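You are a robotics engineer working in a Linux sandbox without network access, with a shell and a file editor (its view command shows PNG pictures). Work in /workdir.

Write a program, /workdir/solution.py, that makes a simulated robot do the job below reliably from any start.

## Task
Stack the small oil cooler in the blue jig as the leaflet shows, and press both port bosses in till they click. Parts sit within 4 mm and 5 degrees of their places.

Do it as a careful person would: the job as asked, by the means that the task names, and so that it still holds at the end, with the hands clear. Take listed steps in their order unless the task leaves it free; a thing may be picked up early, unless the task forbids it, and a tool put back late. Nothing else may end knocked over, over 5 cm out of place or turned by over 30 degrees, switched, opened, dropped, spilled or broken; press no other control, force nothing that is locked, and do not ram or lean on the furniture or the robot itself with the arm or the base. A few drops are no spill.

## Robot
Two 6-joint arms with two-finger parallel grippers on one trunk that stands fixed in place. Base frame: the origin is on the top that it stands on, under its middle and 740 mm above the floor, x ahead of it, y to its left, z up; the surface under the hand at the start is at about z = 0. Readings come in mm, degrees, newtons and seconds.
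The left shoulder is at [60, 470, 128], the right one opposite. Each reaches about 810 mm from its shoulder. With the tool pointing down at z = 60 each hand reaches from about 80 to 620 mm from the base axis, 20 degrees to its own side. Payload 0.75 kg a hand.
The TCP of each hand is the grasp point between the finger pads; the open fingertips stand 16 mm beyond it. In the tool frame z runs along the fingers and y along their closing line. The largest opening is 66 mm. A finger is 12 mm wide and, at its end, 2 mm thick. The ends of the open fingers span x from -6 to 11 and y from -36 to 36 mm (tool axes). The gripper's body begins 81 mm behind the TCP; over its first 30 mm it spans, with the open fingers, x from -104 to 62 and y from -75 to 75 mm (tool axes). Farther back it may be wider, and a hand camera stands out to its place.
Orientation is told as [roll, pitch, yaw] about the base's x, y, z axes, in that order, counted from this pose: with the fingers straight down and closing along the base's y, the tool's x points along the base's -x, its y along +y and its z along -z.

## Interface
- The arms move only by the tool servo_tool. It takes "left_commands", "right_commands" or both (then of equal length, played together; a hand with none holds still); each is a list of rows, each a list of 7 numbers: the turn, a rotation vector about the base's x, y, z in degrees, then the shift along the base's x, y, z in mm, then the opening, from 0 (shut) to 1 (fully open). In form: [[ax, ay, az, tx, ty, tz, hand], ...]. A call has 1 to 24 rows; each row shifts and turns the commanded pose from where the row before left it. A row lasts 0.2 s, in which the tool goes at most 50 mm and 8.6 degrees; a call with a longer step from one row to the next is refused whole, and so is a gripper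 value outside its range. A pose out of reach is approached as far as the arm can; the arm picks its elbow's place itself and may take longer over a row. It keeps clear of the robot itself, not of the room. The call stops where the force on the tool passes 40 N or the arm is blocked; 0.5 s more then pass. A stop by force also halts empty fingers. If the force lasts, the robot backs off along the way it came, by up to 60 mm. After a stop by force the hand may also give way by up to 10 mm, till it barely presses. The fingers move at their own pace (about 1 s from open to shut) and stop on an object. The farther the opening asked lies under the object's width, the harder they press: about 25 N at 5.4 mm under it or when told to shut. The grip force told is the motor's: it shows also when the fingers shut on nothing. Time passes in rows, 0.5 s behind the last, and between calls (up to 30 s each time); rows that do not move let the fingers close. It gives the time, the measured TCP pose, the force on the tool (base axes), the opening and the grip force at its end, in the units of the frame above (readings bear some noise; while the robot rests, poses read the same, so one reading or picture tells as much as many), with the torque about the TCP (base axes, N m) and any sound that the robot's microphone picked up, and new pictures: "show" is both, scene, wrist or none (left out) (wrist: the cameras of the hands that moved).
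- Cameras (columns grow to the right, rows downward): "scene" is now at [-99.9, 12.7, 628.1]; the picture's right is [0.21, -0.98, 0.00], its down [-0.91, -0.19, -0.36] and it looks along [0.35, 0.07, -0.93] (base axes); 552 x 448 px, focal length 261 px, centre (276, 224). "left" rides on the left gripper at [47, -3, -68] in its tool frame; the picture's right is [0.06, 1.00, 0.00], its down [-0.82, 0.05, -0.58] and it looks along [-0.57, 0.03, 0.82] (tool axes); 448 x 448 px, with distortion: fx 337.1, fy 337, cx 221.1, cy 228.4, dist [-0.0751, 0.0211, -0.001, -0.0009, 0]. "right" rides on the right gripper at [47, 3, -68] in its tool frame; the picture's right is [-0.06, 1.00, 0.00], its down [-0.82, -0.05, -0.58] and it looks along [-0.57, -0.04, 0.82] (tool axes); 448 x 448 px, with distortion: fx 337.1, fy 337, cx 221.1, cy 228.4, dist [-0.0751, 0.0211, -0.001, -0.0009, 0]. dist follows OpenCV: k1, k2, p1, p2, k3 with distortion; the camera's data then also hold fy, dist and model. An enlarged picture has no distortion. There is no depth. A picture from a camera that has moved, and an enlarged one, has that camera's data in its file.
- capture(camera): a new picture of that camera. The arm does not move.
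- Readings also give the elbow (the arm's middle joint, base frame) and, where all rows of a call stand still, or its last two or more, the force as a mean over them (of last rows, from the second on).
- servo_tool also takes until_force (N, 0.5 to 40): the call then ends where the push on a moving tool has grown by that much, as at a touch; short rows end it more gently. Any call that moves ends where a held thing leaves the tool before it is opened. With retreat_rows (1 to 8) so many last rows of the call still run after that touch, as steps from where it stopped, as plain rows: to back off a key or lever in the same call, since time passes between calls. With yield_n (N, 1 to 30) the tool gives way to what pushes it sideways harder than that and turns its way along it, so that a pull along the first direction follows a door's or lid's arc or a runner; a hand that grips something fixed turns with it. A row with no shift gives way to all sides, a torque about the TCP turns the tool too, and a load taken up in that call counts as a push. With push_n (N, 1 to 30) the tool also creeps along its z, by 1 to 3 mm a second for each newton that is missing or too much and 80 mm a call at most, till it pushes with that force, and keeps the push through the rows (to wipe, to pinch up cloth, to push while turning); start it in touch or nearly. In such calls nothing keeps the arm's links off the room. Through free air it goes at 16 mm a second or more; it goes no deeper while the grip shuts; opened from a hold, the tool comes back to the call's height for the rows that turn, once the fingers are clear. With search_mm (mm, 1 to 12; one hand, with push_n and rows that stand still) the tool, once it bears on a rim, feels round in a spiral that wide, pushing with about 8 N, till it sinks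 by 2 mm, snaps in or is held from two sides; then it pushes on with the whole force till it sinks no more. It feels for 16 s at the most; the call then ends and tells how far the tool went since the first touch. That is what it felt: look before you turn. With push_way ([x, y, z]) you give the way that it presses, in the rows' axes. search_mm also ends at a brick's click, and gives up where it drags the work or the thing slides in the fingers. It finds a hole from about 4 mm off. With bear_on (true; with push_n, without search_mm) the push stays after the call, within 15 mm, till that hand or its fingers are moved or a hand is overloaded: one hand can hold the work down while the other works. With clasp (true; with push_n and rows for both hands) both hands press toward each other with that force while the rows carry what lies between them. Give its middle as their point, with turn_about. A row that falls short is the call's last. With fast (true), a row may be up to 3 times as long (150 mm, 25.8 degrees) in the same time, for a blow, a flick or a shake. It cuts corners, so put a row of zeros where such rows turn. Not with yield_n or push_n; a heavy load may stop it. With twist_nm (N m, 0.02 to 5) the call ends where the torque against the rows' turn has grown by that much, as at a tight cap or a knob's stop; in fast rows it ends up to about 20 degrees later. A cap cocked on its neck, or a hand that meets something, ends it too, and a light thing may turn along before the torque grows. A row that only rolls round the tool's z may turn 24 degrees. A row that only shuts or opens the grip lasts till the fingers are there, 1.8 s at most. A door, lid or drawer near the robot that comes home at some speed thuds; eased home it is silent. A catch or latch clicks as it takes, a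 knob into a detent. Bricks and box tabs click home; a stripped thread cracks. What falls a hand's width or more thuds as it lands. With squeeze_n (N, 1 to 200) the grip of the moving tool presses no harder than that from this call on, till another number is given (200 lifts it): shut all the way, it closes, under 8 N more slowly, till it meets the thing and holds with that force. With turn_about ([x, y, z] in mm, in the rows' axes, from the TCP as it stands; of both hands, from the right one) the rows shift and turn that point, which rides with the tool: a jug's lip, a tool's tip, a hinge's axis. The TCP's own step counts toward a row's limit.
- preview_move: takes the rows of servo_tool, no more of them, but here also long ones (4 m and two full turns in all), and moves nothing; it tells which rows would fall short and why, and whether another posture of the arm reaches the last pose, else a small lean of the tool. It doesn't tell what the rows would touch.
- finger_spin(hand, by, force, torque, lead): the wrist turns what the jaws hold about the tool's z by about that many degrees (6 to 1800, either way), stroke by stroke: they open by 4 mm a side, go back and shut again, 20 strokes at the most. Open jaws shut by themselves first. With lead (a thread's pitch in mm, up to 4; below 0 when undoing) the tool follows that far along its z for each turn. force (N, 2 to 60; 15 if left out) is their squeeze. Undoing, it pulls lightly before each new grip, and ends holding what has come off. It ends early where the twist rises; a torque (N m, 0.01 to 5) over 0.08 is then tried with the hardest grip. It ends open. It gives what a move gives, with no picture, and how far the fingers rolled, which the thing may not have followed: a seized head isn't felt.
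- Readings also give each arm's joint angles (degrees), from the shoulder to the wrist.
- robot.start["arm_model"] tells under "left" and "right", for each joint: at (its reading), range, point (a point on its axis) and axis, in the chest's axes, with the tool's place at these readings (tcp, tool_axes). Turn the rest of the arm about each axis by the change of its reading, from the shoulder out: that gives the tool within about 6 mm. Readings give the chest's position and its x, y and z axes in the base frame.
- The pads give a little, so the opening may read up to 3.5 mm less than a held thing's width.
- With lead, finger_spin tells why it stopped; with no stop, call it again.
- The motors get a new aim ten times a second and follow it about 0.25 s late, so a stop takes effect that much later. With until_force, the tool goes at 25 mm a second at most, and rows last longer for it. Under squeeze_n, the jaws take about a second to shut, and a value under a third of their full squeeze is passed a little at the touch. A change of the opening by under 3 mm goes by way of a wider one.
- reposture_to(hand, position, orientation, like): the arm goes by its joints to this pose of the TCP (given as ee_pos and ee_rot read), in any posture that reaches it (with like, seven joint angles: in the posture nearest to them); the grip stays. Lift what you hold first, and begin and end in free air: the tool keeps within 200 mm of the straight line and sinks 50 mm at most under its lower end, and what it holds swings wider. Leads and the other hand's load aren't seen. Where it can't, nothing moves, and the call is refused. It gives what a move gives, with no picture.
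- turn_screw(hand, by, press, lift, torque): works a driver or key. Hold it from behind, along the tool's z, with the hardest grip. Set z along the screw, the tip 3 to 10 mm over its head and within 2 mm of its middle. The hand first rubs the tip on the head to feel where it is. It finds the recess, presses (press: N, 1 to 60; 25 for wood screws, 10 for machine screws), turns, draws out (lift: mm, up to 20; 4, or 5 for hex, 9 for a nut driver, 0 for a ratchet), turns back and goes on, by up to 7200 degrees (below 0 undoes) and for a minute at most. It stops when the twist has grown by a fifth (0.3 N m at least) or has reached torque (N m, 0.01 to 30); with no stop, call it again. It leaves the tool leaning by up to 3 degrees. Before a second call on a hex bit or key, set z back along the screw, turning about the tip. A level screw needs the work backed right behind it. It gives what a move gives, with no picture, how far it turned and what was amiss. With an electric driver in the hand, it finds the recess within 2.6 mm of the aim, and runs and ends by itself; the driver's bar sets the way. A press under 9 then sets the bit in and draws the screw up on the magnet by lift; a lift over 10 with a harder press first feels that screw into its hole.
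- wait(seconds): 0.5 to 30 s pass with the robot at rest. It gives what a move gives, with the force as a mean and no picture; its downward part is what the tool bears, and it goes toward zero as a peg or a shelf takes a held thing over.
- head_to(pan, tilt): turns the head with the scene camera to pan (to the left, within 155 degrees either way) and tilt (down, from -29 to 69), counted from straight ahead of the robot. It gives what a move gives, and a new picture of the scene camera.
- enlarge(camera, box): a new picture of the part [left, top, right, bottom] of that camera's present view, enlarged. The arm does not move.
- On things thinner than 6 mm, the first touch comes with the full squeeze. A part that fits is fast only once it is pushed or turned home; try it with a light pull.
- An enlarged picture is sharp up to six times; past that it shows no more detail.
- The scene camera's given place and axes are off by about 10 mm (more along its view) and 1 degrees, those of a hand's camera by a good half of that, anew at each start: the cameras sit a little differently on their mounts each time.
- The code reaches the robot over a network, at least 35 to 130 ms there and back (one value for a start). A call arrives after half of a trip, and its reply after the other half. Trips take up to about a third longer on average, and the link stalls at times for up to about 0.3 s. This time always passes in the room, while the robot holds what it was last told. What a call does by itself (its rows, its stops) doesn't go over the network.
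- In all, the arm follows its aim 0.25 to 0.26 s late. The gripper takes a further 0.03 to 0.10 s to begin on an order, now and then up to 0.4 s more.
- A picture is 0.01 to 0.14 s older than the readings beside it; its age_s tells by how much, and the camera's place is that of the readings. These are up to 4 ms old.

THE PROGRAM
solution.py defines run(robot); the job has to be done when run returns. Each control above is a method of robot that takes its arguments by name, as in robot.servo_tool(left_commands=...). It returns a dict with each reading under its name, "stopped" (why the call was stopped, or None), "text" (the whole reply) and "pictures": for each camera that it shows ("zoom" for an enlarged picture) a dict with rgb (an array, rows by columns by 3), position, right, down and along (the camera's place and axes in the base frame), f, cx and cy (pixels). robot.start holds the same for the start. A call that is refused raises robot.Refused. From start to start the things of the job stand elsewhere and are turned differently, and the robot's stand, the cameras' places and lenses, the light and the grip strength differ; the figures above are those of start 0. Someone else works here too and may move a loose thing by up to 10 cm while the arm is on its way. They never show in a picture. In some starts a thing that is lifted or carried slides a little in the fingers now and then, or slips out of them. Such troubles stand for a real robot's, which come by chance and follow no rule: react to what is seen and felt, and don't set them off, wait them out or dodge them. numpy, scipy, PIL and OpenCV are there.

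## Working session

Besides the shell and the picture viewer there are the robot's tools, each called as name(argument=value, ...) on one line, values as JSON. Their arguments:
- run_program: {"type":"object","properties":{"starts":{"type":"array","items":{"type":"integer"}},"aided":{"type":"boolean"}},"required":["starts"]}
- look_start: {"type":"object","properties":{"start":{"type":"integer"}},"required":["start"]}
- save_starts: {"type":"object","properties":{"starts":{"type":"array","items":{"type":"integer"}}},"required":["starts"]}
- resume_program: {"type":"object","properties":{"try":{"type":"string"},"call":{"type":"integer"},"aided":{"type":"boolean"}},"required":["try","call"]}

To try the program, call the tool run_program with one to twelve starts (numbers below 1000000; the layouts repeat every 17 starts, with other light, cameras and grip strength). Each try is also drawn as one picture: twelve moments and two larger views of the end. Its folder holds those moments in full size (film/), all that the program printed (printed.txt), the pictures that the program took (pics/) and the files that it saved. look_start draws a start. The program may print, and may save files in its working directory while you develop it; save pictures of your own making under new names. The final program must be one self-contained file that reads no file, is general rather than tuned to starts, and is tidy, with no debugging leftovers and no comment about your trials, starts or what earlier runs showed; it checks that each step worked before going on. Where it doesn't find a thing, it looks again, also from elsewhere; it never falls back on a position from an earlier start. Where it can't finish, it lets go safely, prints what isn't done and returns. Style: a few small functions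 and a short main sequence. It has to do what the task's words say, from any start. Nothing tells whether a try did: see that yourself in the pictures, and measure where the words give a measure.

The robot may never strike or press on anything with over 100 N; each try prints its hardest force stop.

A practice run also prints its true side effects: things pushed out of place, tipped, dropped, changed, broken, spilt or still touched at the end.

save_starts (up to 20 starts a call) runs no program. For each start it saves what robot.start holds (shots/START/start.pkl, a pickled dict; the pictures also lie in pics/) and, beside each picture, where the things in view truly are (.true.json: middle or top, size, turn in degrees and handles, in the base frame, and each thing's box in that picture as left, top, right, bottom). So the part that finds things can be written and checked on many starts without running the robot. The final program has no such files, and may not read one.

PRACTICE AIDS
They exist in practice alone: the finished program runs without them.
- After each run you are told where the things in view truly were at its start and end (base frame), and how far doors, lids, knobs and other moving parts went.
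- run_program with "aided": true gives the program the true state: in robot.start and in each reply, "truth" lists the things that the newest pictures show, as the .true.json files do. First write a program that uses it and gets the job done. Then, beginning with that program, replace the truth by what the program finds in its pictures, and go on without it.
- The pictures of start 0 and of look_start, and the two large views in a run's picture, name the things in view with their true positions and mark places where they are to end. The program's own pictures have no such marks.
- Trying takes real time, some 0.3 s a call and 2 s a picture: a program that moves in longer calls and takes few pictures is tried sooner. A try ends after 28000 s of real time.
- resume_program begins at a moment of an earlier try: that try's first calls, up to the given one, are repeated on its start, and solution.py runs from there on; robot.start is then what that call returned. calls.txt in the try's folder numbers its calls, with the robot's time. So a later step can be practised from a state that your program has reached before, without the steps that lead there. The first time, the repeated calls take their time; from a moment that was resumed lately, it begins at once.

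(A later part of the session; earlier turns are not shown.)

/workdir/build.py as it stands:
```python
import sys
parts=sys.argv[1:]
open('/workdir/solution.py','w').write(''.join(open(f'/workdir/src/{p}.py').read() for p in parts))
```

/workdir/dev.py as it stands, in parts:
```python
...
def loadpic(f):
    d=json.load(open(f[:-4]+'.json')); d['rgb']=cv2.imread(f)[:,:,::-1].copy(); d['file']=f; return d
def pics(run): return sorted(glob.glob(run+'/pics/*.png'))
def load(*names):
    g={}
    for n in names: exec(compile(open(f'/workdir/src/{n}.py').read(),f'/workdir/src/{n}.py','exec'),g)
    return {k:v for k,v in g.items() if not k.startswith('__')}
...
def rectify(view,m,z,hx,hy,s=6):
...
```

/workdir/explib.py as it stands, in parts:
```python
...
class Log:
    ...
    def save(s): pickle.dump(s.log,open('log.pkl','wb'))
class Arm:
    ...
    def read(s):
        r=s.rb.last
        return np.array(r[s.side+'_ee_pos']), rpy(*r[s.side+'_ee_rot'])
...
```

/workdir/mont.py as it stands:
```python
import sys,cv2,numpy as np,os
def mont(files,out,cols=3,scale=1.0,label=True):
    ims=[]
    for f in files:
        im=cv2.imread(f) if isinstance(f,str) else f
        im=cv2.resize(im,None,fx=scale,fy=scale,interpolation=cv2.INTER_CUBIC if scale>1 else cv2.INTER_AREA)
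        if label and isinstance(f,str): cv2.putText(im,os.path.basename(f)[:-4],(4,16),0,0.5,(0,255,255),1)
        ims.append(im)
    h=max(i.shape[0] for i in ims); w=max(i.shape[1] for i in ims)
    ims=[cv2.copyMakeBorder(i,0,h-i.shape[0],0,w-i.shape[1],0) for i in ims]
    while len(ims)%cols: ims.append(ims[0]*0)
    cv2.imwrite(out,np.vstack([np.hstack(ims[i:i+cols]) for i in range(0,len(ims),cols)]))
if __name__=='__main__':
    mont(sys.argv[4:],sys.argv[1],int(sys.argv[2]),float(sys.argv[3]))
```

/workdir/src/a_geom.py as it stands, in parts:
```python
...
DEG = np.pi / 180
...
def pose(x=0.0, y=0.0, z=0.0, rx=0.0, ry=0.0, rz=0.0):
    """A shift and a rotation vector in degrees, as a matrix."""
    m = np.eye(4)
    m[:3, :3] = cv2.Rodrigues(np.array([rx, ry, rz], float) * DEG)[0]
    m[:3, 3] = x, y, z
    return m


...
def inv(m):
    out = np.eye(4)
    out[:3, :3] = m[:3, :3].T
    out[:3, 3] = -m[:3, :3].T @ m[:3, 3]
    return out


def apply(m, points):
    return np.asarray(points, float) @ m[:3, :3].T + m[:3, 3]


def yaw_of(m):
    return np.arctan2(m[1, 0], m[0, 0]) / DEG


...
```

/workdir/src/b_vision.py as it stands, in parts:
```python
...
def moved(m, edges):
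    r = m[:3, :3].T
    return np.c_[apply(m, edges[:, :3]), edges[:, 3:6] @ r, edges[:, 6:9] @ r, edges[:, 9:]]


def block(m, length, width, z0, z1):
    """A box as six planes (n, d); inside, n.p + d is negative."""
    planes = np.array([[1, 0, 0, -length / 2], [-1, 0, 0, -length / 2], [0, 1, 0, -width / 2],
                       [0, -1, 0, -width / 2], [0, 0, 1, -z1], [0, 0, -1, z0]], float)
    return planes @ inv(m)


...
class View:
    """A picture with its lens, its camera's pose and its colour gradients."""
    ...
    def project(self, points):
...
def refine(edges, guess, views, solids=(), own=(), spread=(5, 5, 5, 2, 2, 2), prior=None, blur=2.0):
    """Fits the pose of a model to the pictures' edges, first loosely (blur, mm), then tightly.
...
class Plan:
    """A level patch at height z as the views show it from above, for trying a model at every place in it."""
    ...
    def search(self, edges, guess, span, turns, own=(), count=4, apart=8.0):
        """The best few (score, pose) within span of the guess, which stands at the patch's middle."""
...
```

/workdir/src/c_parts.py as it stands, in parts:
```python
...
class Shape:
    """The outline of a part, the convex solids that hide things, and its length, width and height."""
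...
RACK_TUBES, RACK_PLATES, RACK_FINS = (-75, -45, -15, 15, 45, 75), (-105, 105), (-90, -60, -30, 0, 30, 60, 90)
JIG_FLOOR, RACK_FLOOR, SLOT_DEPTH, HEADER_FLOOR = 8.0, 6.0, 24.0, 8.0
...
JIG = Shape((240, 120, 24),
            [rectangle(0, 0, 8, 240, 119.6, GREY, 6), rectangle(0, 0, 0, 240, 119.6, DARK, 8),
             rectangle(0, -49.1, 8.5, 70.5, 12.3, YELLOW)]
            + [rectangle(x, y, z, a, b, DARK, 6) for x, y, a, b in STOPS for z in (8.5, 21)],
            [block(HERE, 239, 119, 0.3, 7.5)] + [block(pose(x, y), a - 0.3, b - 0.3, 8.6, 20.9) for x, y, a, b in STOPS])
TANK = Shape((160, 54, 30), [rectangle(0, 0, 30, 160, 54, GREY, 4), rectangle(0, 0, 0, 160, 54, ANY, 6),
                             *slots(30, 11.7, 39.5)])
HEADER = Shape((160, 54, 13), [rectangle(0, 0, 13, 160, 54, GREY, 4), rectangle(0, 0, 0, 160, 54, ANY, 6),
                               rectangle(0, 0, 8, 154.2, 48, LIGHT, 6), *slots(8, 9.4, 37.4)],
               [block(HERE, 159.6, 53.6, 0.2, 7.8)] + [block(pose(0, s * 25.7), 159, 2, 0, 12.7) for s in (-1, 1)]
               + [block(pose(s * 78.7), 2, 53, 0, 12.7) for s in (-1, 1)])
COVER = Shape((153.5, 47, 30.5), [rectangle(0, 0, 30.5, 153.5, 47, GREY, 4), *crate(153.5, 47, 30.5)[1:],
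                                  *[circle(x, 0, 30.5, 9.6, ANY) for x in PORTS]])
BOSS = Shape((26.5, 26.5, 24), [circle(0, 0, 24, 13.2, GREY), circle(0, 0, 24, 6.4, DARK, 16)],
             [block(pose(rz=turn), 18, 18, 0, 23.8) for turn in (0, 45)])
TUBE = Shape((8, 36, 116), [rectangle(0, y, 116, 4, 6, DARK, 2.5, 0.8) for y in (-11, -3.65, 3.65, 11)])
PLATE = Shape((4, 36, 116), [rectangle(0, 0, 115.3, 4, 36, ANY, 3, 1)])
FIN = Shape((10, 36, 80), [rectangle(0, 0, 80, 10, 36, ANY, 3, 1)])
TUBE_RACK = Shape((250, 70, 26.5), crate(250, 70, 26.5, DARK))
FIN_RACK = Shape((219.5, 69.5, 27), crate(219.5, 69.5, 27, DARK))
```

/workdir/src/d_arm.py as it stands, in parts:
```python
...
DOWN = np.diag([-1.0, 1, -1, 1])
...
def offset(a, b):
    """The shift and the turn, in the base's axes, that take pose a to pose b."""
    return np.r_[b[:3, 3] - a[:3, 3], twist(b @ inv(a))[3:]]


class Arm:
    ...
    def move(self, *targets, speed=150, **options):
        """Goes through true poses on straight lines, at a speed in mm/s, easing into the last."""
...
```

View /workdir/tmp/a.png

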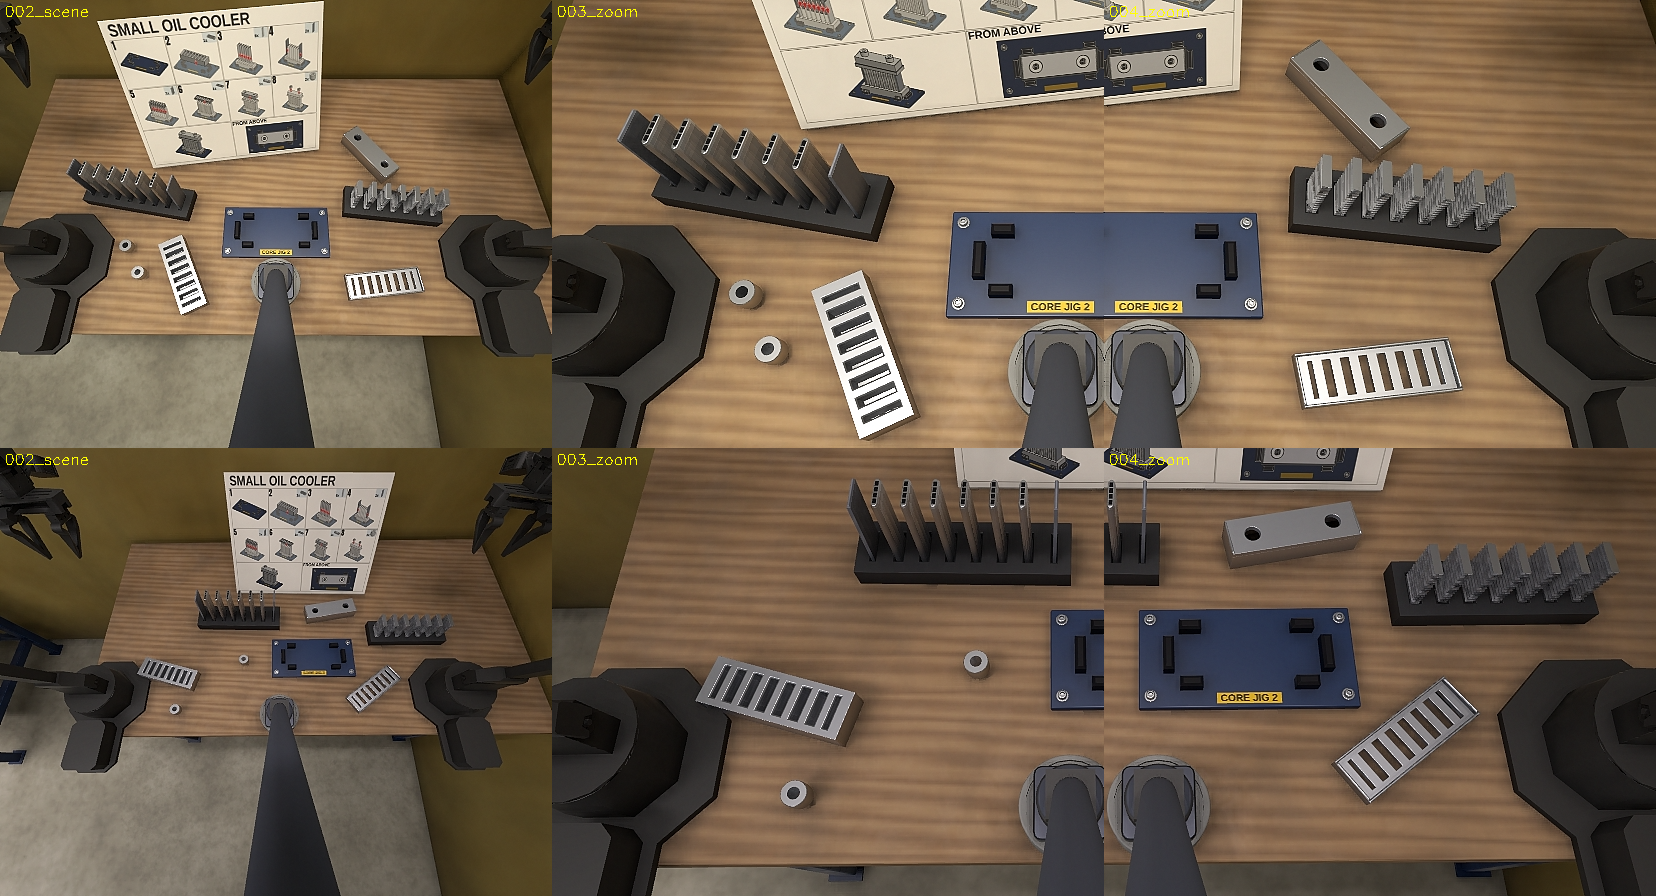

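```bash
cd /workdir; cat > src/e_find.py <<'EOF'


# ---------------------------------------------------------------- finding things

def level(m, z=0.0):
    return pose(m[0, 3], m[1, 3], z, rz=yaw_of(m))


def locate(shape, guess, views, span, turn, solids=(), spread=(3, 1, 1), cell=1.5, count=2, lifts=(0,)):
    """The best fit (share, pose) of a shape within span (mm) and turn (degrees) of a guess."""
    z = shape.edges[:, 2].mean()
    reach = np.hypot(*abs(shape.edges[:, :2]).max(0))
    step = min(8, 1.5 * cell / reach / DEG)
    turns = step * np.arange(-round(turn / step), round(turn / step) + 1)
    fits = []
    for lift in lifts:
        start = pose(z=lift) @ guess
        plan = Plan(views, start[:2, 3], span + reach + np.ptp(shape.edges[:, 2]) + 5, start[2, 3] + z, cell, solids)
        fits += plan.search(shape.edges, start, span, turns, shape.solids, count, 6)
    best = 0.0, guess
    for _, start in sorted(fits, key=lambda fit: -fit[0])[:count + 1]:
        m, share, _ = refine(shape.edges, start, views, solids, shape.solids, (9, 9, *spread, 4), blur=1.6 * cell)
        best = max(best, (share, m), key=lambda fit: fit[0])
    return best


def scan(shape, views, solids, count=3):
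    """The likeliest places (share, pose) of a shape anywhere on the table."""
    z, reach = shape.edges[:, 2].mean(), np.hypot(*shape.size[:2]) / 2
    turns = [0] if shape is BOSS else np.arange(-180 if shape is JIG else 0, 180, 3)
    found = []
    for middle in itertools.product((40, 300), (-390, -130, 130, 390)):
        plan = Plan(views, middle, 160 + reach, z, 1.5 if shape is BOSS else 3, solids)
        found += plan.search(shape.edges, pose(*middle), 135, turns, shape.solids, 3, 30)
    starts = []
    for _, m in sorted(found, key=lambda fit: -fit[0]):
        if all(np.linalg.norm(m[:3, 3] - other[:3, 3]) > 20 for other in starts):
            starts.append(m)
    fits = [locate(shape, m, views, 8, 0 if shape is BOSS else 3, solids, (8, 1.5, 1.5), count=1) for m in starts[:count]]
    return sorted(fits, key=lambda fit: -fit[0])
EOF
cat > tmp/sv.py <<'EOF'
import sys,time; sys.path.insert(0,'/workdir')
from dev import *
globals().update(load('a_geom','b_vision','c_parts','e_find'))
from mont import mont
res={}
for run in sorted(glob.glob('runs/00[67]_*'),key=lambda r:int(r.split('start')[1])):
    n=int(run.split('start')[1]); t=time.time()
    vs=[View(loadpic(f)) for f in pics(run) if 'zoom' in f]; solids=[]; s=''; res[n]={}
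    for name in('JIG','TUBE_RACK','FIN_RACK','TANK','HEADER','COVER','BOSS'):
        sh=globals()[name]; f=scan(sh,vs,solids,5 if name=='BOSS' else 3)
        s+=f' {name[:3]}'+str([round(float(a),2) for a,b in f])
        res[n][name]=f
        for a,m in f[:1]: solids.append(block(m,sh.size[0]+6,sh.size[1]+6,-10,sh.size[2]+12))
    print(n,round(time.time()-t),s,flush=True)
pickle.dump(res,open('tmp/sv.pkl','wb'))
EOF
python3 tmp/sv.py
```

```text
0 7  JIG[0.88, 0.44, 0.43] TUB[0.55, 0.52, 0.37] FIN[0.61, 0.38, 0.24] TAN[0.88, 0.74, 0.64] HEA[0.93, 0.66, 0.62] COV[0.9, 0.42, 0.41] BOS[0.94, 0.93, 0.42, 0.36, 0.27]
1 7  JIG[0.88, 0.46, 0.44] TUB[0.48, 0.43, 0.43] FIN[0.48, 0.45, 0.38] TAN[0.92, 0.75, 0.63] HEA[0.93, 0.72, 0.62] COV[0.91, 0.52, 0.36] BOS[0.93, 0.92, 0.35, 0.32, 0.31]
2 7  JIG[0.87, 0.45, 0.4] TUB[0.47, 0.37, 0.28] FIN[0.48, 0.37, 0.35] TAN[0.72, 0.6, 0.52] HEA[0.37, 0.28, 0.24] COV[0.92, 0.57, 0.46] BOS[0.93, 0.93, 0.44, 0.37, 0.34]
3 7  JIG[0.88, 0.42, 0.26] TUB[0.54, 0.46, 0.4] FIN[0.55, 0.49, 0.41] TAN[0.93, 0.78, 0.62] HEA[0.94, 0.68, 0.61] COV[0.89, 0.67, 0.55] BOS[0.93, 0.93, 0.46, 0.42, 0.41]
4 8  JIG[0.86, 0.44, 0.39] TUB[0.47, 0.36, 0.36] FIN[0.41, 0.4, 0.38] TAN[0.9, 0.75, 0.72] HEA[0.86, 0.6, 0.56] COV[0.93, 0.4, 0.34] BOS[0.93, 0.92, 0.33, 0.29, 0.26]
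5 8  JIG[0.87, 0.44, 0.41] TUB[0.42, 0.34, 0.34] FIN[0.4, 0.38, 0.29] TAN[0.73, 0.58, 0.55] HEA[0.36, 0.25, 0.24] COV[0.88, 0.65, 0.56] BOS[0.93, 0.93, 0.41, 0.38, 0.3]
6 8  JIG[0.86, 0.43, 0.37] TUB[0.56, 0.41, 0.4] FIN[0.53, 0.39, 0.36] TAN[0.89, 0.75, 0.62] HEA[0.93, 0.8, 0.61] COV[0.92, 0.28, 0.27] BOS[0.93, 0.93, 0.42, 0.3, 0.3]
7 8  JIG[0.86, 0.44, 0.37] TUB[0.53, 0.41, 0.31] FIN[0.58, 0.39, 0.34] TAN[0.93, 0.75, 0.61] HEA[0.93, 0.62, 0.51] COV[0.91, 0.68, 0.48] BOS[0.93, 0.86, 0.45, 0.43, 0.4]
8 8  JIG[0.88, 0.48, 0.46] TUB[0.51, 0.5, 0.48] FIN[0.5, 0.46, 0.36] TAN[0.93, 0.79, 0.62] HEA[0.9, 0.62, 0.61] COV[0.89, 0.48, 0.36] BOS[0.93, 0.92, 0.35, 0.3, 0.27]
9 8  JIG[0.88, 0.46, 0.45] TUB[0.45, 0.43, 0.31] FIN[0.45, 0.42, 0.3] TAN[0.93, 0.78, 0.64] HEA[0.93, 0.77, 0.62] COV[0.89, 0.42, 0.33] BOS[0.35, 0.35, 0.34, 0.29, 0.29]
10 8  JIG[0.89, 0.46, 0.34] TUB[0.57, 0.44, 0.27] FIN[0.44, 0.44, 0.42] TAN[0.94, 0.85, 0.66] HEA[0.94, 0.74, 0.63] COV[0.9, 0.42, 0.33] BOS[0.94, 0.94, 0.47, 0.33, 0.33]
11 8  JIG[0.89, 0.46, 0.45] TUB[0.5, 0.45, 0.45] FIN[0.52, 0.45, 0.44] TAN[0.93, 0.81, 0.62] HEA[0.94, 0.75, 0.62] COV[0.91, 0.49, 0.49] BOS[0.93, 0.93, 0.4, 0.34, 0.28]
12 8  JIG[0.88, 0.44, 0.41] TUB[0.49, 0.46, 0.41] FIN[0.53, 0.41, 0.39] TAN[0.91, 0.73, 0.54] HEA[0.92, 0.61, 0.6] COV[0.85, 0.51, 0.3] BOS[0.94, 0.93, 0.34, 0.34, 0.24]
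13 8  JIG[0.88, 0.46, 0.42] TUB[0.58, 0.55, 0.48] FIN[0.61, 0.59, 0.39] TAN[0.94, 0.78, 0.67] HEA[0.94, 0.63, 0.62] COV[0.93, 0.66, 0.44] BOS[0.95, 0.94, 0.47, 0.4, 0.37]
14 8  JIG[0.85, 0.39, 0.34] TUB[0.57, 0.44, 0.41] FIN[0.46, 0.35, 0.28] TAN[0.86, 0.82, 0.62] HEA[0.93, 0.63, 0.54] COV[0.89, 0.41, 0.38] BOS[0.93, 0.93, 0.35, 0.35, 0.31]
15 8  JIG[0.88, 0.41, 0.3] TUB[0.47, 0.41, 0.39] FIN[0.55, 0.45, 0.4] TAN[0.93, 0.74, 0.64] HEA[0.92, 0.62, 0.61] COV[0.87, 0.56, 0.37] BOS[0.93, 0.93, 0.43, 0.41, 0.37]
16 8  JIG[0.85, 0.4, 0.35] TUB[0.44, 0.35, 0.26] FIN[0.51, 0.38, 0.27] TAN[0.89, 0.69, 0.51] HEA[0.92, 0.7, 0.59] COV[0.88, 0.49, 0.35] BOS[0.93, 0.91, 0.31, 0.31, 0.31]
```

```bash
cd /workdir; python3 mont.py tmp/a.png 3 1 runs/006_start2/pics/00[234]*.png runs/006_start5/pics/00[234]*.png runs/006_start9/pics/00[234]*.png
```

```text
(no output)
```

View /workdir/tmp/a.png

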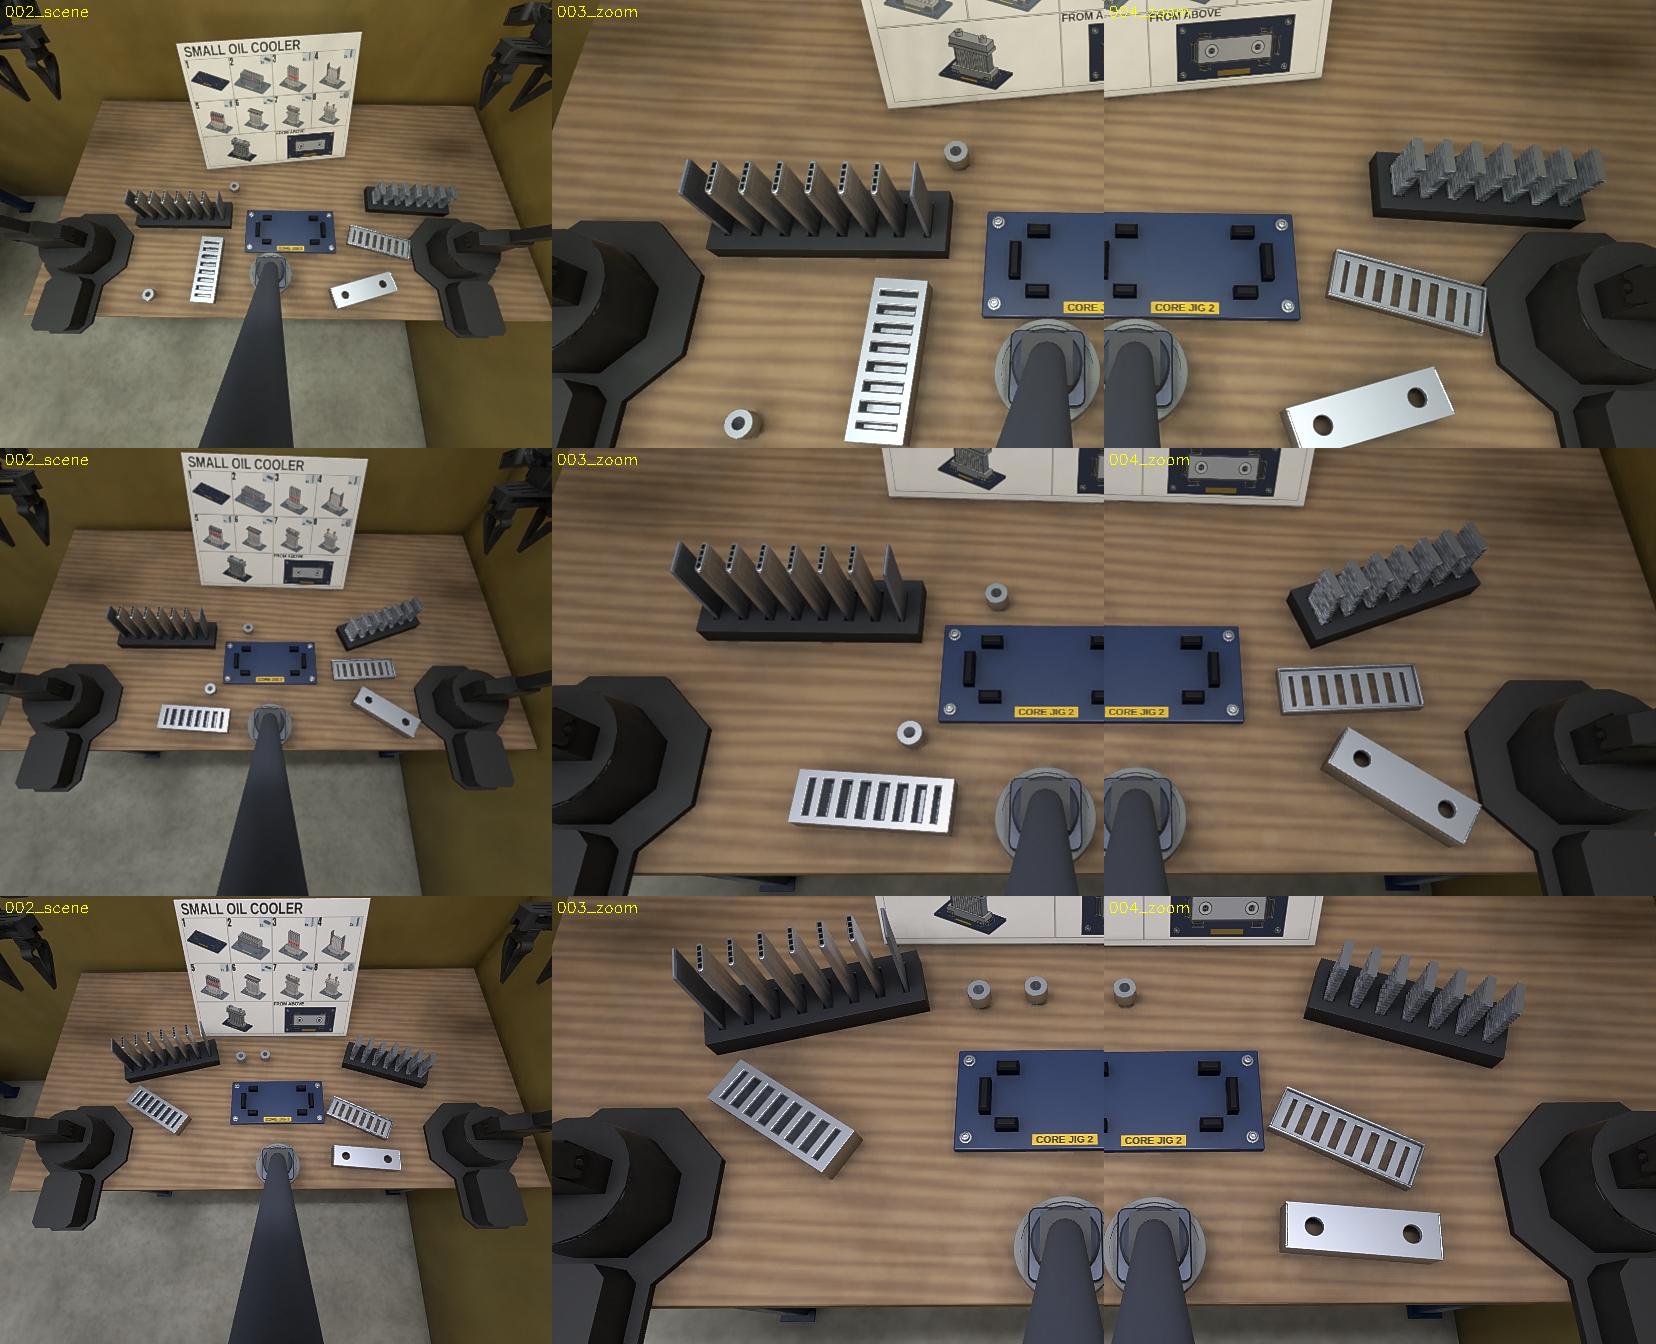

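```bash
cd /workdir; cat >> src/c_parts.py <<'EOF'


def joined(base, items):
    """A shape with further (shape, pose) standing in it."""
    size = np.r_[base.size[:2], max([base.size[2]] + [m[2, 3] + shape.size[2] for shape, m in items])]
    return Shape(size, [base.edges] + [moved(m, shape.edges) for shape, m in items],
                 base.solids + [s @ inv(m) for shape, m in items for s in shape.solids])


def stock(shape, places, z=RACK_FLOOR):
    return [(shape, pose(x, 0, z)) for x in places]
EOF
python3 - <<'EOF'
import re
s=open('/workdir/src/e_find.py').read()
i=s.index('def scan')
s=s[:i]+'''def scan(shape, views, solids):
    """The likeliest places (share, pose) of a shape anywhere on the table."""
    low = shape.edges[shape.edges[:, 2] < 40]
    reach, found, starts = np.hypot(*shape.size[:2]) / 2, [], []
    turns = [0] if shape is BOSS else np.arange(-180 if shape is JIG else 0, 180, 3)
    for middle in itertools.product((40, 300), (-390, -130, 130, 390)):
        plan = Plan(views, middle, 160 + reach, low[:, 2].mean(), 1.5 if shape is BOSS else 3, solids)
        found += plan.search(low, pose(*middle), 135, turns, shape.solids, 3, 25)
    for _, m in sorted(found, key=lambda fit: -fit[0]):
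        if all(np.linalg.norm(m[:3, 3] - other[:3, 3]) > 22 for other in starts):
            starts.append(m)
    return [locate(shape, m, views, 22, 0 if shape is BOSS else 4, solids, (8, 1.5, 1.5), count=1) for m in starts[:7]]


def overlap(shape, m, other, n):
    """Whether the middle strip of one footprint runs into another footprint."""
    strip = np.outer(np.linspace(-0.4, 0.4, 9), (shape.size[0], 0, 0))
    return (abs(apply(inv(level(n)) @ level(m), strip)[:, :2]) < other.size[:2] / 2).all(1).any()


def share_out(shapes, views, solids=(), taken=()):
    """Finds the named shapes on the table; the best fits take their places first."""
    fits = {shape: scan(shape, views, solids) for shape in set(shapes.values())}
    ranked = [(share, name, m) for name, shape in shapes.items() for share, m in fits[shape]]
    found, taken = {}, list(taken)
    for share, name, m in sorted(ranked, key=lambda fit: -fit[0]):
        shape = shapes[name]
        if name not in found and share > 0.3 and not any(
                overlap(shape, m, *other) or overlap(*other, shape, m) for other in taken):
            found[name] = m,share
            taken.append((shape, m))
    return found,fits
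'''
open('/workdir/src/e_find.py','w').write(s)
EOF
cat > tmp/sv.py <<'EOF'
import sys,time; sys.path.insert(0,'/workdir')
from dev import *
globals().update(load('a_geom','b_vision','c_parts','e_find'))
from mont import mont
res={}
SH=dict(jig=JIG,tank=TANK,head=HEADER,cover=COVER,b1=BOSS,b2=BOSS,rack=joined(TUBE_RACK,stock(TUBE,RACK_TUBES)+stock(PLATE,RACK_PLATES)),fins=joined(FIN_RACK,stock(FIN,RACK_FINS)))
for run in sorted(glob.glob('runs/00[67]_*'),key=lambda r:int(r.split('start')[1])):
    n=int(run.split('start')[1]); t=time.time()
    vs=[View(loadpic(f)) for f in pics(run) if 'zoom' in f]
    f,fits=share_out(SH,vs); res[n]={k:m for k,(m,s) in f.items()}
    tr=json.load(open(f'shots/{n}/pics/000_scene.true.json'))['things']
    c=lambda nm:np.mean([t['centre'][:2] for t in tr if t['name']==nm],0)
    print(n,round(time.time()-t),' '.join(f'{k} {f[k][1]:.2f}' for k in SH if k in f),[np.sort([a for a,b in fits[SH[k]]])[::-1][1:3] for k in('rack','fins')],*[(f[k][0][:3,3]-np.r_[c(nm),0]).round() for k,nm in(('tank','lower tank'),('rack','flat tube'),('fins','fin strip'))],flush=True)
pickle.dump(res,open('tmp/sv.pkl','wb'))
EOF
python3 tmp/sv.py
```

```text
0 10 jig 0.88 tank 0.88 head 0.93 cover 0.90 b1 0.94 b2 0.93 rack 0.71 fins 0.71 [array([0.29, 0.29]), array([0.54, 0.49])] [  7. -11.  -0.] [  7. -10.   2.] [ 8. -9.  8.]
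1 10 jig 0.88 tank 0.92 head 0.93 cover 0.91 b1 0.93 b2 0.92 rack 0.67 fins 0.65 [array([0.55, 0.29]), array([0.42, 0.36])] [-16.   7.   9.] [-13.  12.   8.] [ 7. 11. -0.]
2 10 jig 0.87 tank 0.92 head 0.91 cover 0.92 b1 0.93 b2 0.93 rack 0.67 fins 0.61 [array([0.52, 0.51]), array([0.39, 0.33])] [-0. 14. 15.] [ 0. 11. 16.] [-4.  9.  8.]
3 10 jig 0.88 tank 0.93 head 0.94 cover 0.89 b1 0.93 b2 0.93 rack 0.73 fins 0.63 [array([0.34, 0.31]), array([0.49, 0.39])] [  4. -12. -19.] [  3.  -9. -22.] [  7.  -9. -24.]
4 10 jig 0.86 tank 0.90 head 0.86 cover 0.93 b1 0.93 b2 0.92 rack 0.50 fins 0.63 [array([0.33, 0.32]), array([0.37, 0.32])] [ 3.  5. 12.] [-6.  6. 12.] [ 4.  3. -0.]
5 10 jig 0.87 tank 0.91 head 0.92 cover 0.88 b1 0.93 b2 0.93 rack 0.66 fins 0.61 [array([0.51, 0.29]), array([0.54, 0.49])] [ 1. 12. -1.] [ 3. 16. -4.] [157. 164.   5.]
6 10 jig 0.86 tank 0.89 head 0.91 cover 0.92 b1 0.93 b2 0.93 rack 0.67 fins 0.64 [array([0.67, 0.39]), array([0.38, 0.32])] [-10.   0.   9.] [-8.  4.  7.] [4. 2. 4.]
7 9 jig 0.86 tank 0.93 head 0.93 cover 0.91 b1 0.93 b2 0.86 rack 0.64 fins 0.73 [array([0.54, 0.32]), array([0.58, 0.36])] [ -7.   4. -10.] [ -8.   6. -13.] [ -6.   7. -17.]
8 10 jig 0.88 tank 0.93 head 0.90 cover 0.89 b1 0.93 b2 0.92 rack 0.67 fins 0.66 [array([0.32, 0.32]), array([0.53, 0.43])] [12. -4.  7.] [12. -9. 13.] [  6. -10.  12.]
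9 10 jig 0.88 tank 0.93 head 0.93 cover 0.89 b1 0.93 b2 0.93 rack 0.73 fins 0.71 [array([0.28, 0.28]), array([0.43, 0.36])] [18. -4. 11.] [16. -5. 19.] [19. -3. 23.]
10 10 jig 0.89 tank 0.94 head 0.94 cover 0.90 b1 0.94 b2 0.94 rack 0.69 fins 0.67 [array([0.37, 0.33]), array([0.41, 0.36])] [-0.  0.  8.] [ 1. -0.  9.] [-1. -1.  8.]
11 10 jig 0.89 tank 0.93 head 0.94 cover 0.91 b1 0.93 b2 0.93 rack 0.67 fins 0.67 [array([0.41, 0.3 ]), array([0.39, 0.37])] [-1. -1.  5.] [ 0. -2.  6.] [-2. -2. -3.]
12 10 jig 0.88 tank 0.91 head 0.92 cover 0.85 b1 0.94 b2 0.93 rack 0.66 fins 0.70 [array([0.55, 0.29]), array([0.43, 0.33])] [-16.   9.  -1.] [-20.   9.   1.] [-15.   9.  -2.]
13 10 jig 0.88 tank 0.94 head 0.94 cover 0.93 b1 0.95 b2 0.94 rack 0.73 fins 0.63 [array([0.36, 0.29]), array([0.54, 0.54])] [ 10.  11. -10.] [ 11.  11. -11.] [ 11.  10. -20.]
14 10 jig 0.85 tank 0.86 head 0.93 cover 0.89 b1 0.93 b2 0.93 rack 0.72 fins 0.63 [array([0.41, 0.36]), array([0.5 , 0.45])] [12. -8.  5.] [13. -8. 11.] [ 16. -10.  12.]
15 10 jig 0.88 tank 0.93 head 0.92 cover 0.87 b1 0.93 b2 0.93 rack 0.67 fins 0.62 [array([0.5 , 0.32]), array([0.46, 0.35])] [ -0. -12. -17.] [  1.  -9. -24.] [  7. -10. -25.]
16 10 jig 0.85 tank 0.89 head 0.92 cover 0.88 b1 0.93 b2 0.91 rack 0.66 fins 0.73 [array([0.52, 0.33]), array([0.4 , 0.36])] [  7. -14.   2.] [  7. -14.   3.] [  9. -14.   0.]
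```

```bash
cd /workdir; cat > tmp/lf.py <<'EOF'
import sys,time; sys.path.insert(0,'/workdir')
from dev import *
globals().update(load('a_geom','b_vision','c_parts','e_find'))
from scipy.optimize import least_squares
res=pickle.load(open('tmp/sv.pkl','rb'))
def plane(ms):
    P=np.array([m[:3,3] for m in ms]); A=np.c_[np.ones(len(P)),P[:,:2]]
    c=np.linalg.solve(A.T@A+np.diag([0,1,1])*4e4,A.T@P[:,2]); return inv(pose(0,0,c[0],c[2]/DEG,-c[1]/DEG,0))
for run in sorted(glob.glob('runs/00[67]_*'),key=lambda r:int(r.split('start')[1])):
    n=int(run.split('start')[1]); v=View(loadpic(run+'/pics/002_scene.png'))
    C=plane([res[n][k] for k in('jig','tank','head','cover')]); v.camera=C@v.camera
    L=v.lab[...,0]; ch=np.hypot(v.lab[...,1],v.lab[...,2])
    mk=np.uint8((L>np.percentile(L[:200],93)*.8)&(ch<45)); mk[200:]=0
    c=max(cv2.findContours(mk,0,1)[0],key=cv2.contourArea); h=cv2.convexHull(c); q=cv2.approxPolyDP(h,6,True)[:,0].astype(float)
    if len(q)!=4 or q[:,1].min()<2: print(n,'-',len(q),q.ravel()); continue
    q=q[np.argsort(q[:,1])]; q=np.r_[q[:2][np.argsort(q[:2,0])],q[2:][np.argsort(q[2:,0])]]
    def f(p):
        m=pose(p[0],p[1],0,0,0,p[2])@pose(rx=-p[3]); return (v.project(apply(m,[[-p[4]/2,0,p[5]],[p[4]/2,0,p[5]],[-p[4]/2,0,0],[p[4]/2,0,0]]))-q).ravel()
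    r=least_squares(f,[400,0,-90,20,350,260]); print(n,r.x,round(r.cost,1),{k:(C@m)[:2,3].round() for k,m in res[n].items() if k in('jig','b1','b2')})
EOF
python3 tmp/lf.py
```

```text
0 - 4 [326.   0. 318. 133. 174. 141. 135.   8.]
1 [395.93   1.5  -92.99  29.51 420.68 300.08] 0.1 {'b1': array([196., 180.]), 'b2': array([ 90., 356.]), 'jig': array([165.,   7.])}
2 [344.22  -0.97 -83.81  28.54 420.88 301.83] 0.1 {'b1': array([-48., 309.]), 'b2': array([252., 120.]), 'jig': array([118., -38.])}
3 [ 376.16 -113.33  -89.43   29.02  420.45  299.83] 0.1 {'b1': array([164., 367.]), 'b2': array([190., 424.]), 'jig': array([175.,  -9.])}
4 [ 318.72 -141.03  -79.59   30.79  423.16  300.52] 0.4 {'b1': array([-18., 101.]), 'b2': array([389., 167.]), 'jig': array([122., -45.])}
5 [423.28  11.45 -91.57  29.29 422.26 301.42] 0.2 {'b1': array([ 92., 159.]), 'b2': array([262.,  74.]), 'jig': array([173.,  15.])}
6 [348.47  13.99 -93.19  30.14 422.88 300.11] 0.1 {'b1': array([-24., 235.]), 'b2': array([227.,  47.]), 'jig': array([118., -49.])}
7 [391.1  112.97 -82.54  29.87 422.63 299.81] 0.0 {'b1': array([308., 145.]), 'b2': array([78., 30.]), 'jig': array([163.,  57.])}
8 - 4 [408.   0. 376. 126. 217. 121. 203.   0.]
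9 [409.38   6.93 -90.23  27.01 426.59 304.86] 0.1 {'b1': array([332.,  30.]), 'b2': array([329.,  98.]), 'jig': array([189.,  -4.])}
10 - 4 [323.   1. 318. 148. 153. 167.  98.  21.]
11 [346.27 -80.45 -85.13  30.07 422.21 300.22] 0.1 {'b1': array([338., 304.]), 'b2': array([323., 392.]), 'jig': array([119.,  -1.])}
12 [365.88  53.39 -77.35  29.31 422.35 300.49] 0.3 {'b1': array([ 60., 301.]), 'b2': array([  4., 110.]), 'jig': array([153.,   8.])}
13 [358.03  44.93 -93.98  29.25 422.35 300.4 ] 0.3 {'b1': array([ -7., 298.]), 'b2': array([-57., 126.]), 'jig': array([131., -39.])}
14 [421.62 -82.36 -90.91  29.23 419.64 302.52] 0.0 {'b1': array([174.,  93.]), 'b2': array([ 29., 270.]), 'jig': array([ 183., -109.])}
15 [399.3  -19.14 -87.71  29.63 420.44 298.54] 0.0 {'b1': array([ 57., 280.]), 'b2': array([291.,  77.]), 'jig': array([174.,  -9.])}
16 [398.02 -49.64 -85.13  28.61 422.26 300.36] 0.0 {'b1': array([ 23., 164.]), 'b2': array([364., 283.]), 'jig': array([178., -64.])}
```

```bash
cd /workdir; cat > src/x_ctl.py <<'EOF'

import sys; sys.path.insert(0,'/workdir')
from explib import Log
np.set_printoptions(precision=2,suppress=True,linewidth=200)
def run(robot):
    rb=Log(robot); L=Arm(rb,'left'); R=Arm(rb,'right'); L.trace=[]
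    L.move(pose(220,200,250)@DOWN)
    R.move(pose(220,-170,260,0,0,90)@pose(ry=-55)@DOWN,show='wrist')
    L.opening=8; L.move(pose(220,200,250,0,0,90)@DOWN); rb.capture(camera='right')
    L.opening=60; L.move(pose(220,200,250,0,0,-90)@DOWN); rb.capture(camera='right')
    L.move(pose(220,200,250)@DOWN)
    R.move(pose(320,-450,250)@DOWN)
    for p in([78,30,28],[60,60,28],[90,356,28],[160,420,28],[-48,309,28],[-57,126,28],[-18,101,28],[42,-259,40],[118,-45,140],[183,-109,140]):
        s=''
        for yaw in range(-180,180,30):
            d=offset(L.aim,pose(*p,0,0,yaw)@DOWN); up=np.array([0,0,100,0,0,0])
            r=rb.preview_move(left_commands=[[*map(float,np.roll(d+up,3)),.6],[*map(float,np.roll(-up,3)),.6]])
            s+=' %d:%s'%(yaw,'ok' if 'short' not in r['text'] else 'X')
        print(p,s)
    print(r); rb.save()
EOF
python3 build.py a_geom d_arm x_ctl
```

```text
(no output)
```

run_program(starts=[1])

```text
start 1: the program ran to its end; ended at 49 s after 130 calls; force stops 0; side effects: none; picture: runs/011_start1/film.png
truly, at the start (base frame, mm): lower tank middle [185.0, 330.0, 15.0], turned 83.0 degrees; flat tube middle [315.0, 312.0, 64.0], turned -97.0 degrees; flat tube middle [311.0, 282.0, 64.0], turned -97.0 degrees; flat tube middle [308.0, 252.0, 64.0], turned -97.0 degrees; flat tube middle [304.0, 223.0, 64.0], turned -97.0 degrees; flat tube middle [301.0, 193.0, 64.0], turned -97.0 degrees; flat tube middle [298.0, 163.0, 64.0], turned -97.0 degrees; side plate middle [318.0, 340.0, 64.0], turned -97.0 degrees; side plate middle [294.0, 131.0, 64.0], turned -97.0 degrees; fin strip middle [312.0, -209.0, 46.0], turned -92.0 degrees; fin strip middle [311.0, -239.0, 46.0], turned -92.0 degrees; fin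 strip middle [310.0, -269.0, 46.0], turned -92.0 degrees; fin strip middle [308.0, -299.0, 46.0], turned -92.0 degrees; fin strip middle [307.0, -329.0, 46.0], turned -92.0 degrees; fin strip middle [306.0, -359.0, 46.0], turned -92.0 degrees; fin strip middle [305.0, -389.0, 46.0], turned -92.0 degrees
truly, at the end (base frame, mm): lower tank middle [185.0, 330.0, 15.0], turned 83.0 degrees; flat tube middle [315.0, 312.0, 64.0], turned -97.0 degrees; flat tube middle [311.0, 282.0, 64.0], turned -97.0 degrees; flat tube middle [308.0, 252.0, 64.0], turned -97.0 degrees; flat tube middle [304.0, 223.0, 64.0], turned -97.0 degrees; flat tube middle [301.0, 193.0, 64.0], turned -97.0 degrees; flat tube middle [298.0, 163.0, 64.0], turned -97.0 degrees; side plate middle [318.0, 340.0, 64.0], turned -97.0 degrees; side plate middle [294.0, 131.0, 64.0], turned -97.0 degrees; fin strip middle [312.0, -209.0, 46.0], turned -92.0 degrees; fin strip middle [311.0, -239.0, 46.0], turned -92.0 degrees; fin strip middle [310.0, -269.0, 46.0], turned -92.0 degrees; fin strip middle [308.0, -299.0, 46.0], turned -92.0 degrees; fin strip middle [307.0, -329.0, 46.0], turned -92.0 degrees; fin strip middle [306.0, -359.0, 46.0], turned -92.0 degrees; fin strip middle [305.0, -389.0, 46.0], turned -92.0 degrees
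[78, 30, 28]  -180:X -150:X -120:ok -90:X -60:X -30:X 0:ok 30:ok 60:X 90:X 120:X 150:X
[60, 60, 28]  -180:X -150:X -120:X -90:X -60:X -30:X 0:X 30:ok 60:ok 90:X 120:X 150:X
[90, 356, 28]  -180:X -150:X -120:X -90:X -60:X -30:X 0:X 30:X 60:X 90:X 120:X 150:X
[160, 420, 28]  -180:X -150:X -120:X -90:X -60:X -30:X 0:X 30:X 60:X 90:X 120:X 150:X
[-48, 309, 28]  -180:ok -150:ok -120:ok -90:ok -60:ok -30:ok 0:ok 30:ok 60:X 90:X 120:X 150:X
[-57, 126, 28]  -180:ok -150:ok -120:X -90:X -60:ok -30:ok 0:ok 30:ok 60:ok 90:X 120:X 150:X
[-18, 101, 28]  -180:ok -150:X -120:X -90:X -60:ok -30:ok 0:ok 30:ok 60:ok 90:X 120:X 150:X
[42, -259, 40]  -180:X -150:X -120:X -90:X -60:X -30:X 0:X 30:X 60:X 90:X 120:X 150:X
[118, -45, 140]  -180:X -150:X -120:X -90:ok -60:ok -30:ok 0:X 30:X 60:X 90:X 120:X 150:X
[183, -109, 140]  -180:X -150:X -120:X -90:X -60:X -30:X 0:X 30:X 60:X 90:X 120:X 150:X
{'stopped': None, 'text': 'left hand would fall short: row 1, 2 (row 1: joint 6 at its end (1 is at the shoulder); short by 101.0 mm and 49.0 degrees; no clear posture reaches the last pose from here; it does with the tool turned by [-29.0, -8.0, 0.0] degrees about the base axes)', 'left hand would fall short': 'row 1, 2 (row 1: joint 6 at its end (1 is at the shoulder); short by 101.0 mm and 49.0 degrees; no clear posture reaches the last pose from here; it does with the tool turned by [-29.0, -8.0, 0.0] degrees about the base axes)', 'pictures': {}}
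```

```bash
cd /workdir; python3 - <<'EOF'
from dev import *
globals().update(load('a_geom','b_vision','d_arm'))
from mont import mont
log=pickle.load(open('runs/011_start1/log.pkl','rb'))
print(set(r['text'] for n,k,r in log if n=='preview_move').__len__())
seen=set()
import re
for n,k,r in log:
    if n=='preview_move':
        key=re.sub(r'[-\d.]+','#',r['text'])
        if key not in seen: seen.add(key); print(r['text'])
ims=[]
for f,m in zip(pics('runs/011_start1')[3:],(pose(220,200,250)@DOWN@pose(rx=90),pose(220,200,250)@DOWN@pose(rx=90),pose(220,200,250)@DOWN@pose(rx=90))):
    ims.append(rectify(View(loadpic(f)),m@pose(0,-100,0)@pose(rz=180),0,130,150,2))
mont(ims,'tmp/a.png',3,1.2)
EOF
```

```text
77
left hand would fall short: row 2 (row 2: the arm would meet the robot's body; short by 93.0 mm and 0.0 degrees; no clear posture reaches the last pose from here; it does with the tool turned by [-11.0, -11.0, 0.0] degrees about the base axes)
every row is in reach
left hand would fall short: row 2 (row 2: the arm would meet the robot's body; short by 32.0 mm and 0.0 degrees; no clear posture reaches the last pose from here)
left hand would fall short: row 1, 2 (row 1: joint 6 at its end (1 is at the shoulder); short by 6.0 mm and 2.0 degrees; no clear posture reaches the last pose from here)
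left hand would fall short: row 1, 2 (row 1: joint 6 at its end (1 is at the shoulder); short by 92.0 mm and 55.0 degrees; no clear posture reaches the last pose from here; it does with the tool turned by [-26.0, 15.0, 0.0] degrees about the base axes)
left hand would fall short: row 1, 2 (row 1: the arm would meet the robot's body; short by 6.0 mm and 3.0 degrees; no clear posture reaches the last pose from here; it does with the tool turned by [-8.0, 13.0, 0.0] degrees about the base axes)
left hand would fall short: row 1, 2 (row 1: joint 6 at its end (1 is at the shoulder); short by 21.0 mm and 4.0 degrees; another posture of the arm reaches the last pose)
left hand would fall short: row 1 (row 1: the arm would meet the robot's body; short by 27.0 mm and 11.0 degrees; another posture of the arm reaches the last pose)
left hand would fall short: row 1, 2 (row 1: the arm would meet the robot's body; short by 19.0 mm and 5.0 degrees; another posture of the arm reaches the last pose)
left hand would fall short: row 1, 2 (row 1: the arm is stretched; short by 201.0 mm and 72.0 degrees; no clear posture reaches the last pose from here)
left hand would fall short: row 1 (row 1: joint 5 at its end (1 is at the shoulder); short by 9.0 mm and 6.0 degrees; another posture of the arm reaches the last pose)
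left hand would fall short: row 1 (row 1: the arm is stretched; short by 7.0 mm and 3.0 degrees; another posture of the arm reaches the last pose)
left hand would fall short: row 1, 2 (row 1: the arm is stretched; short by 85.0 mm and 49.0 degrees; no clear posture reaches the last pose from here; it does with the tool turned by [-21.0, -21.0, 0.0] degrees about the base axes)
```

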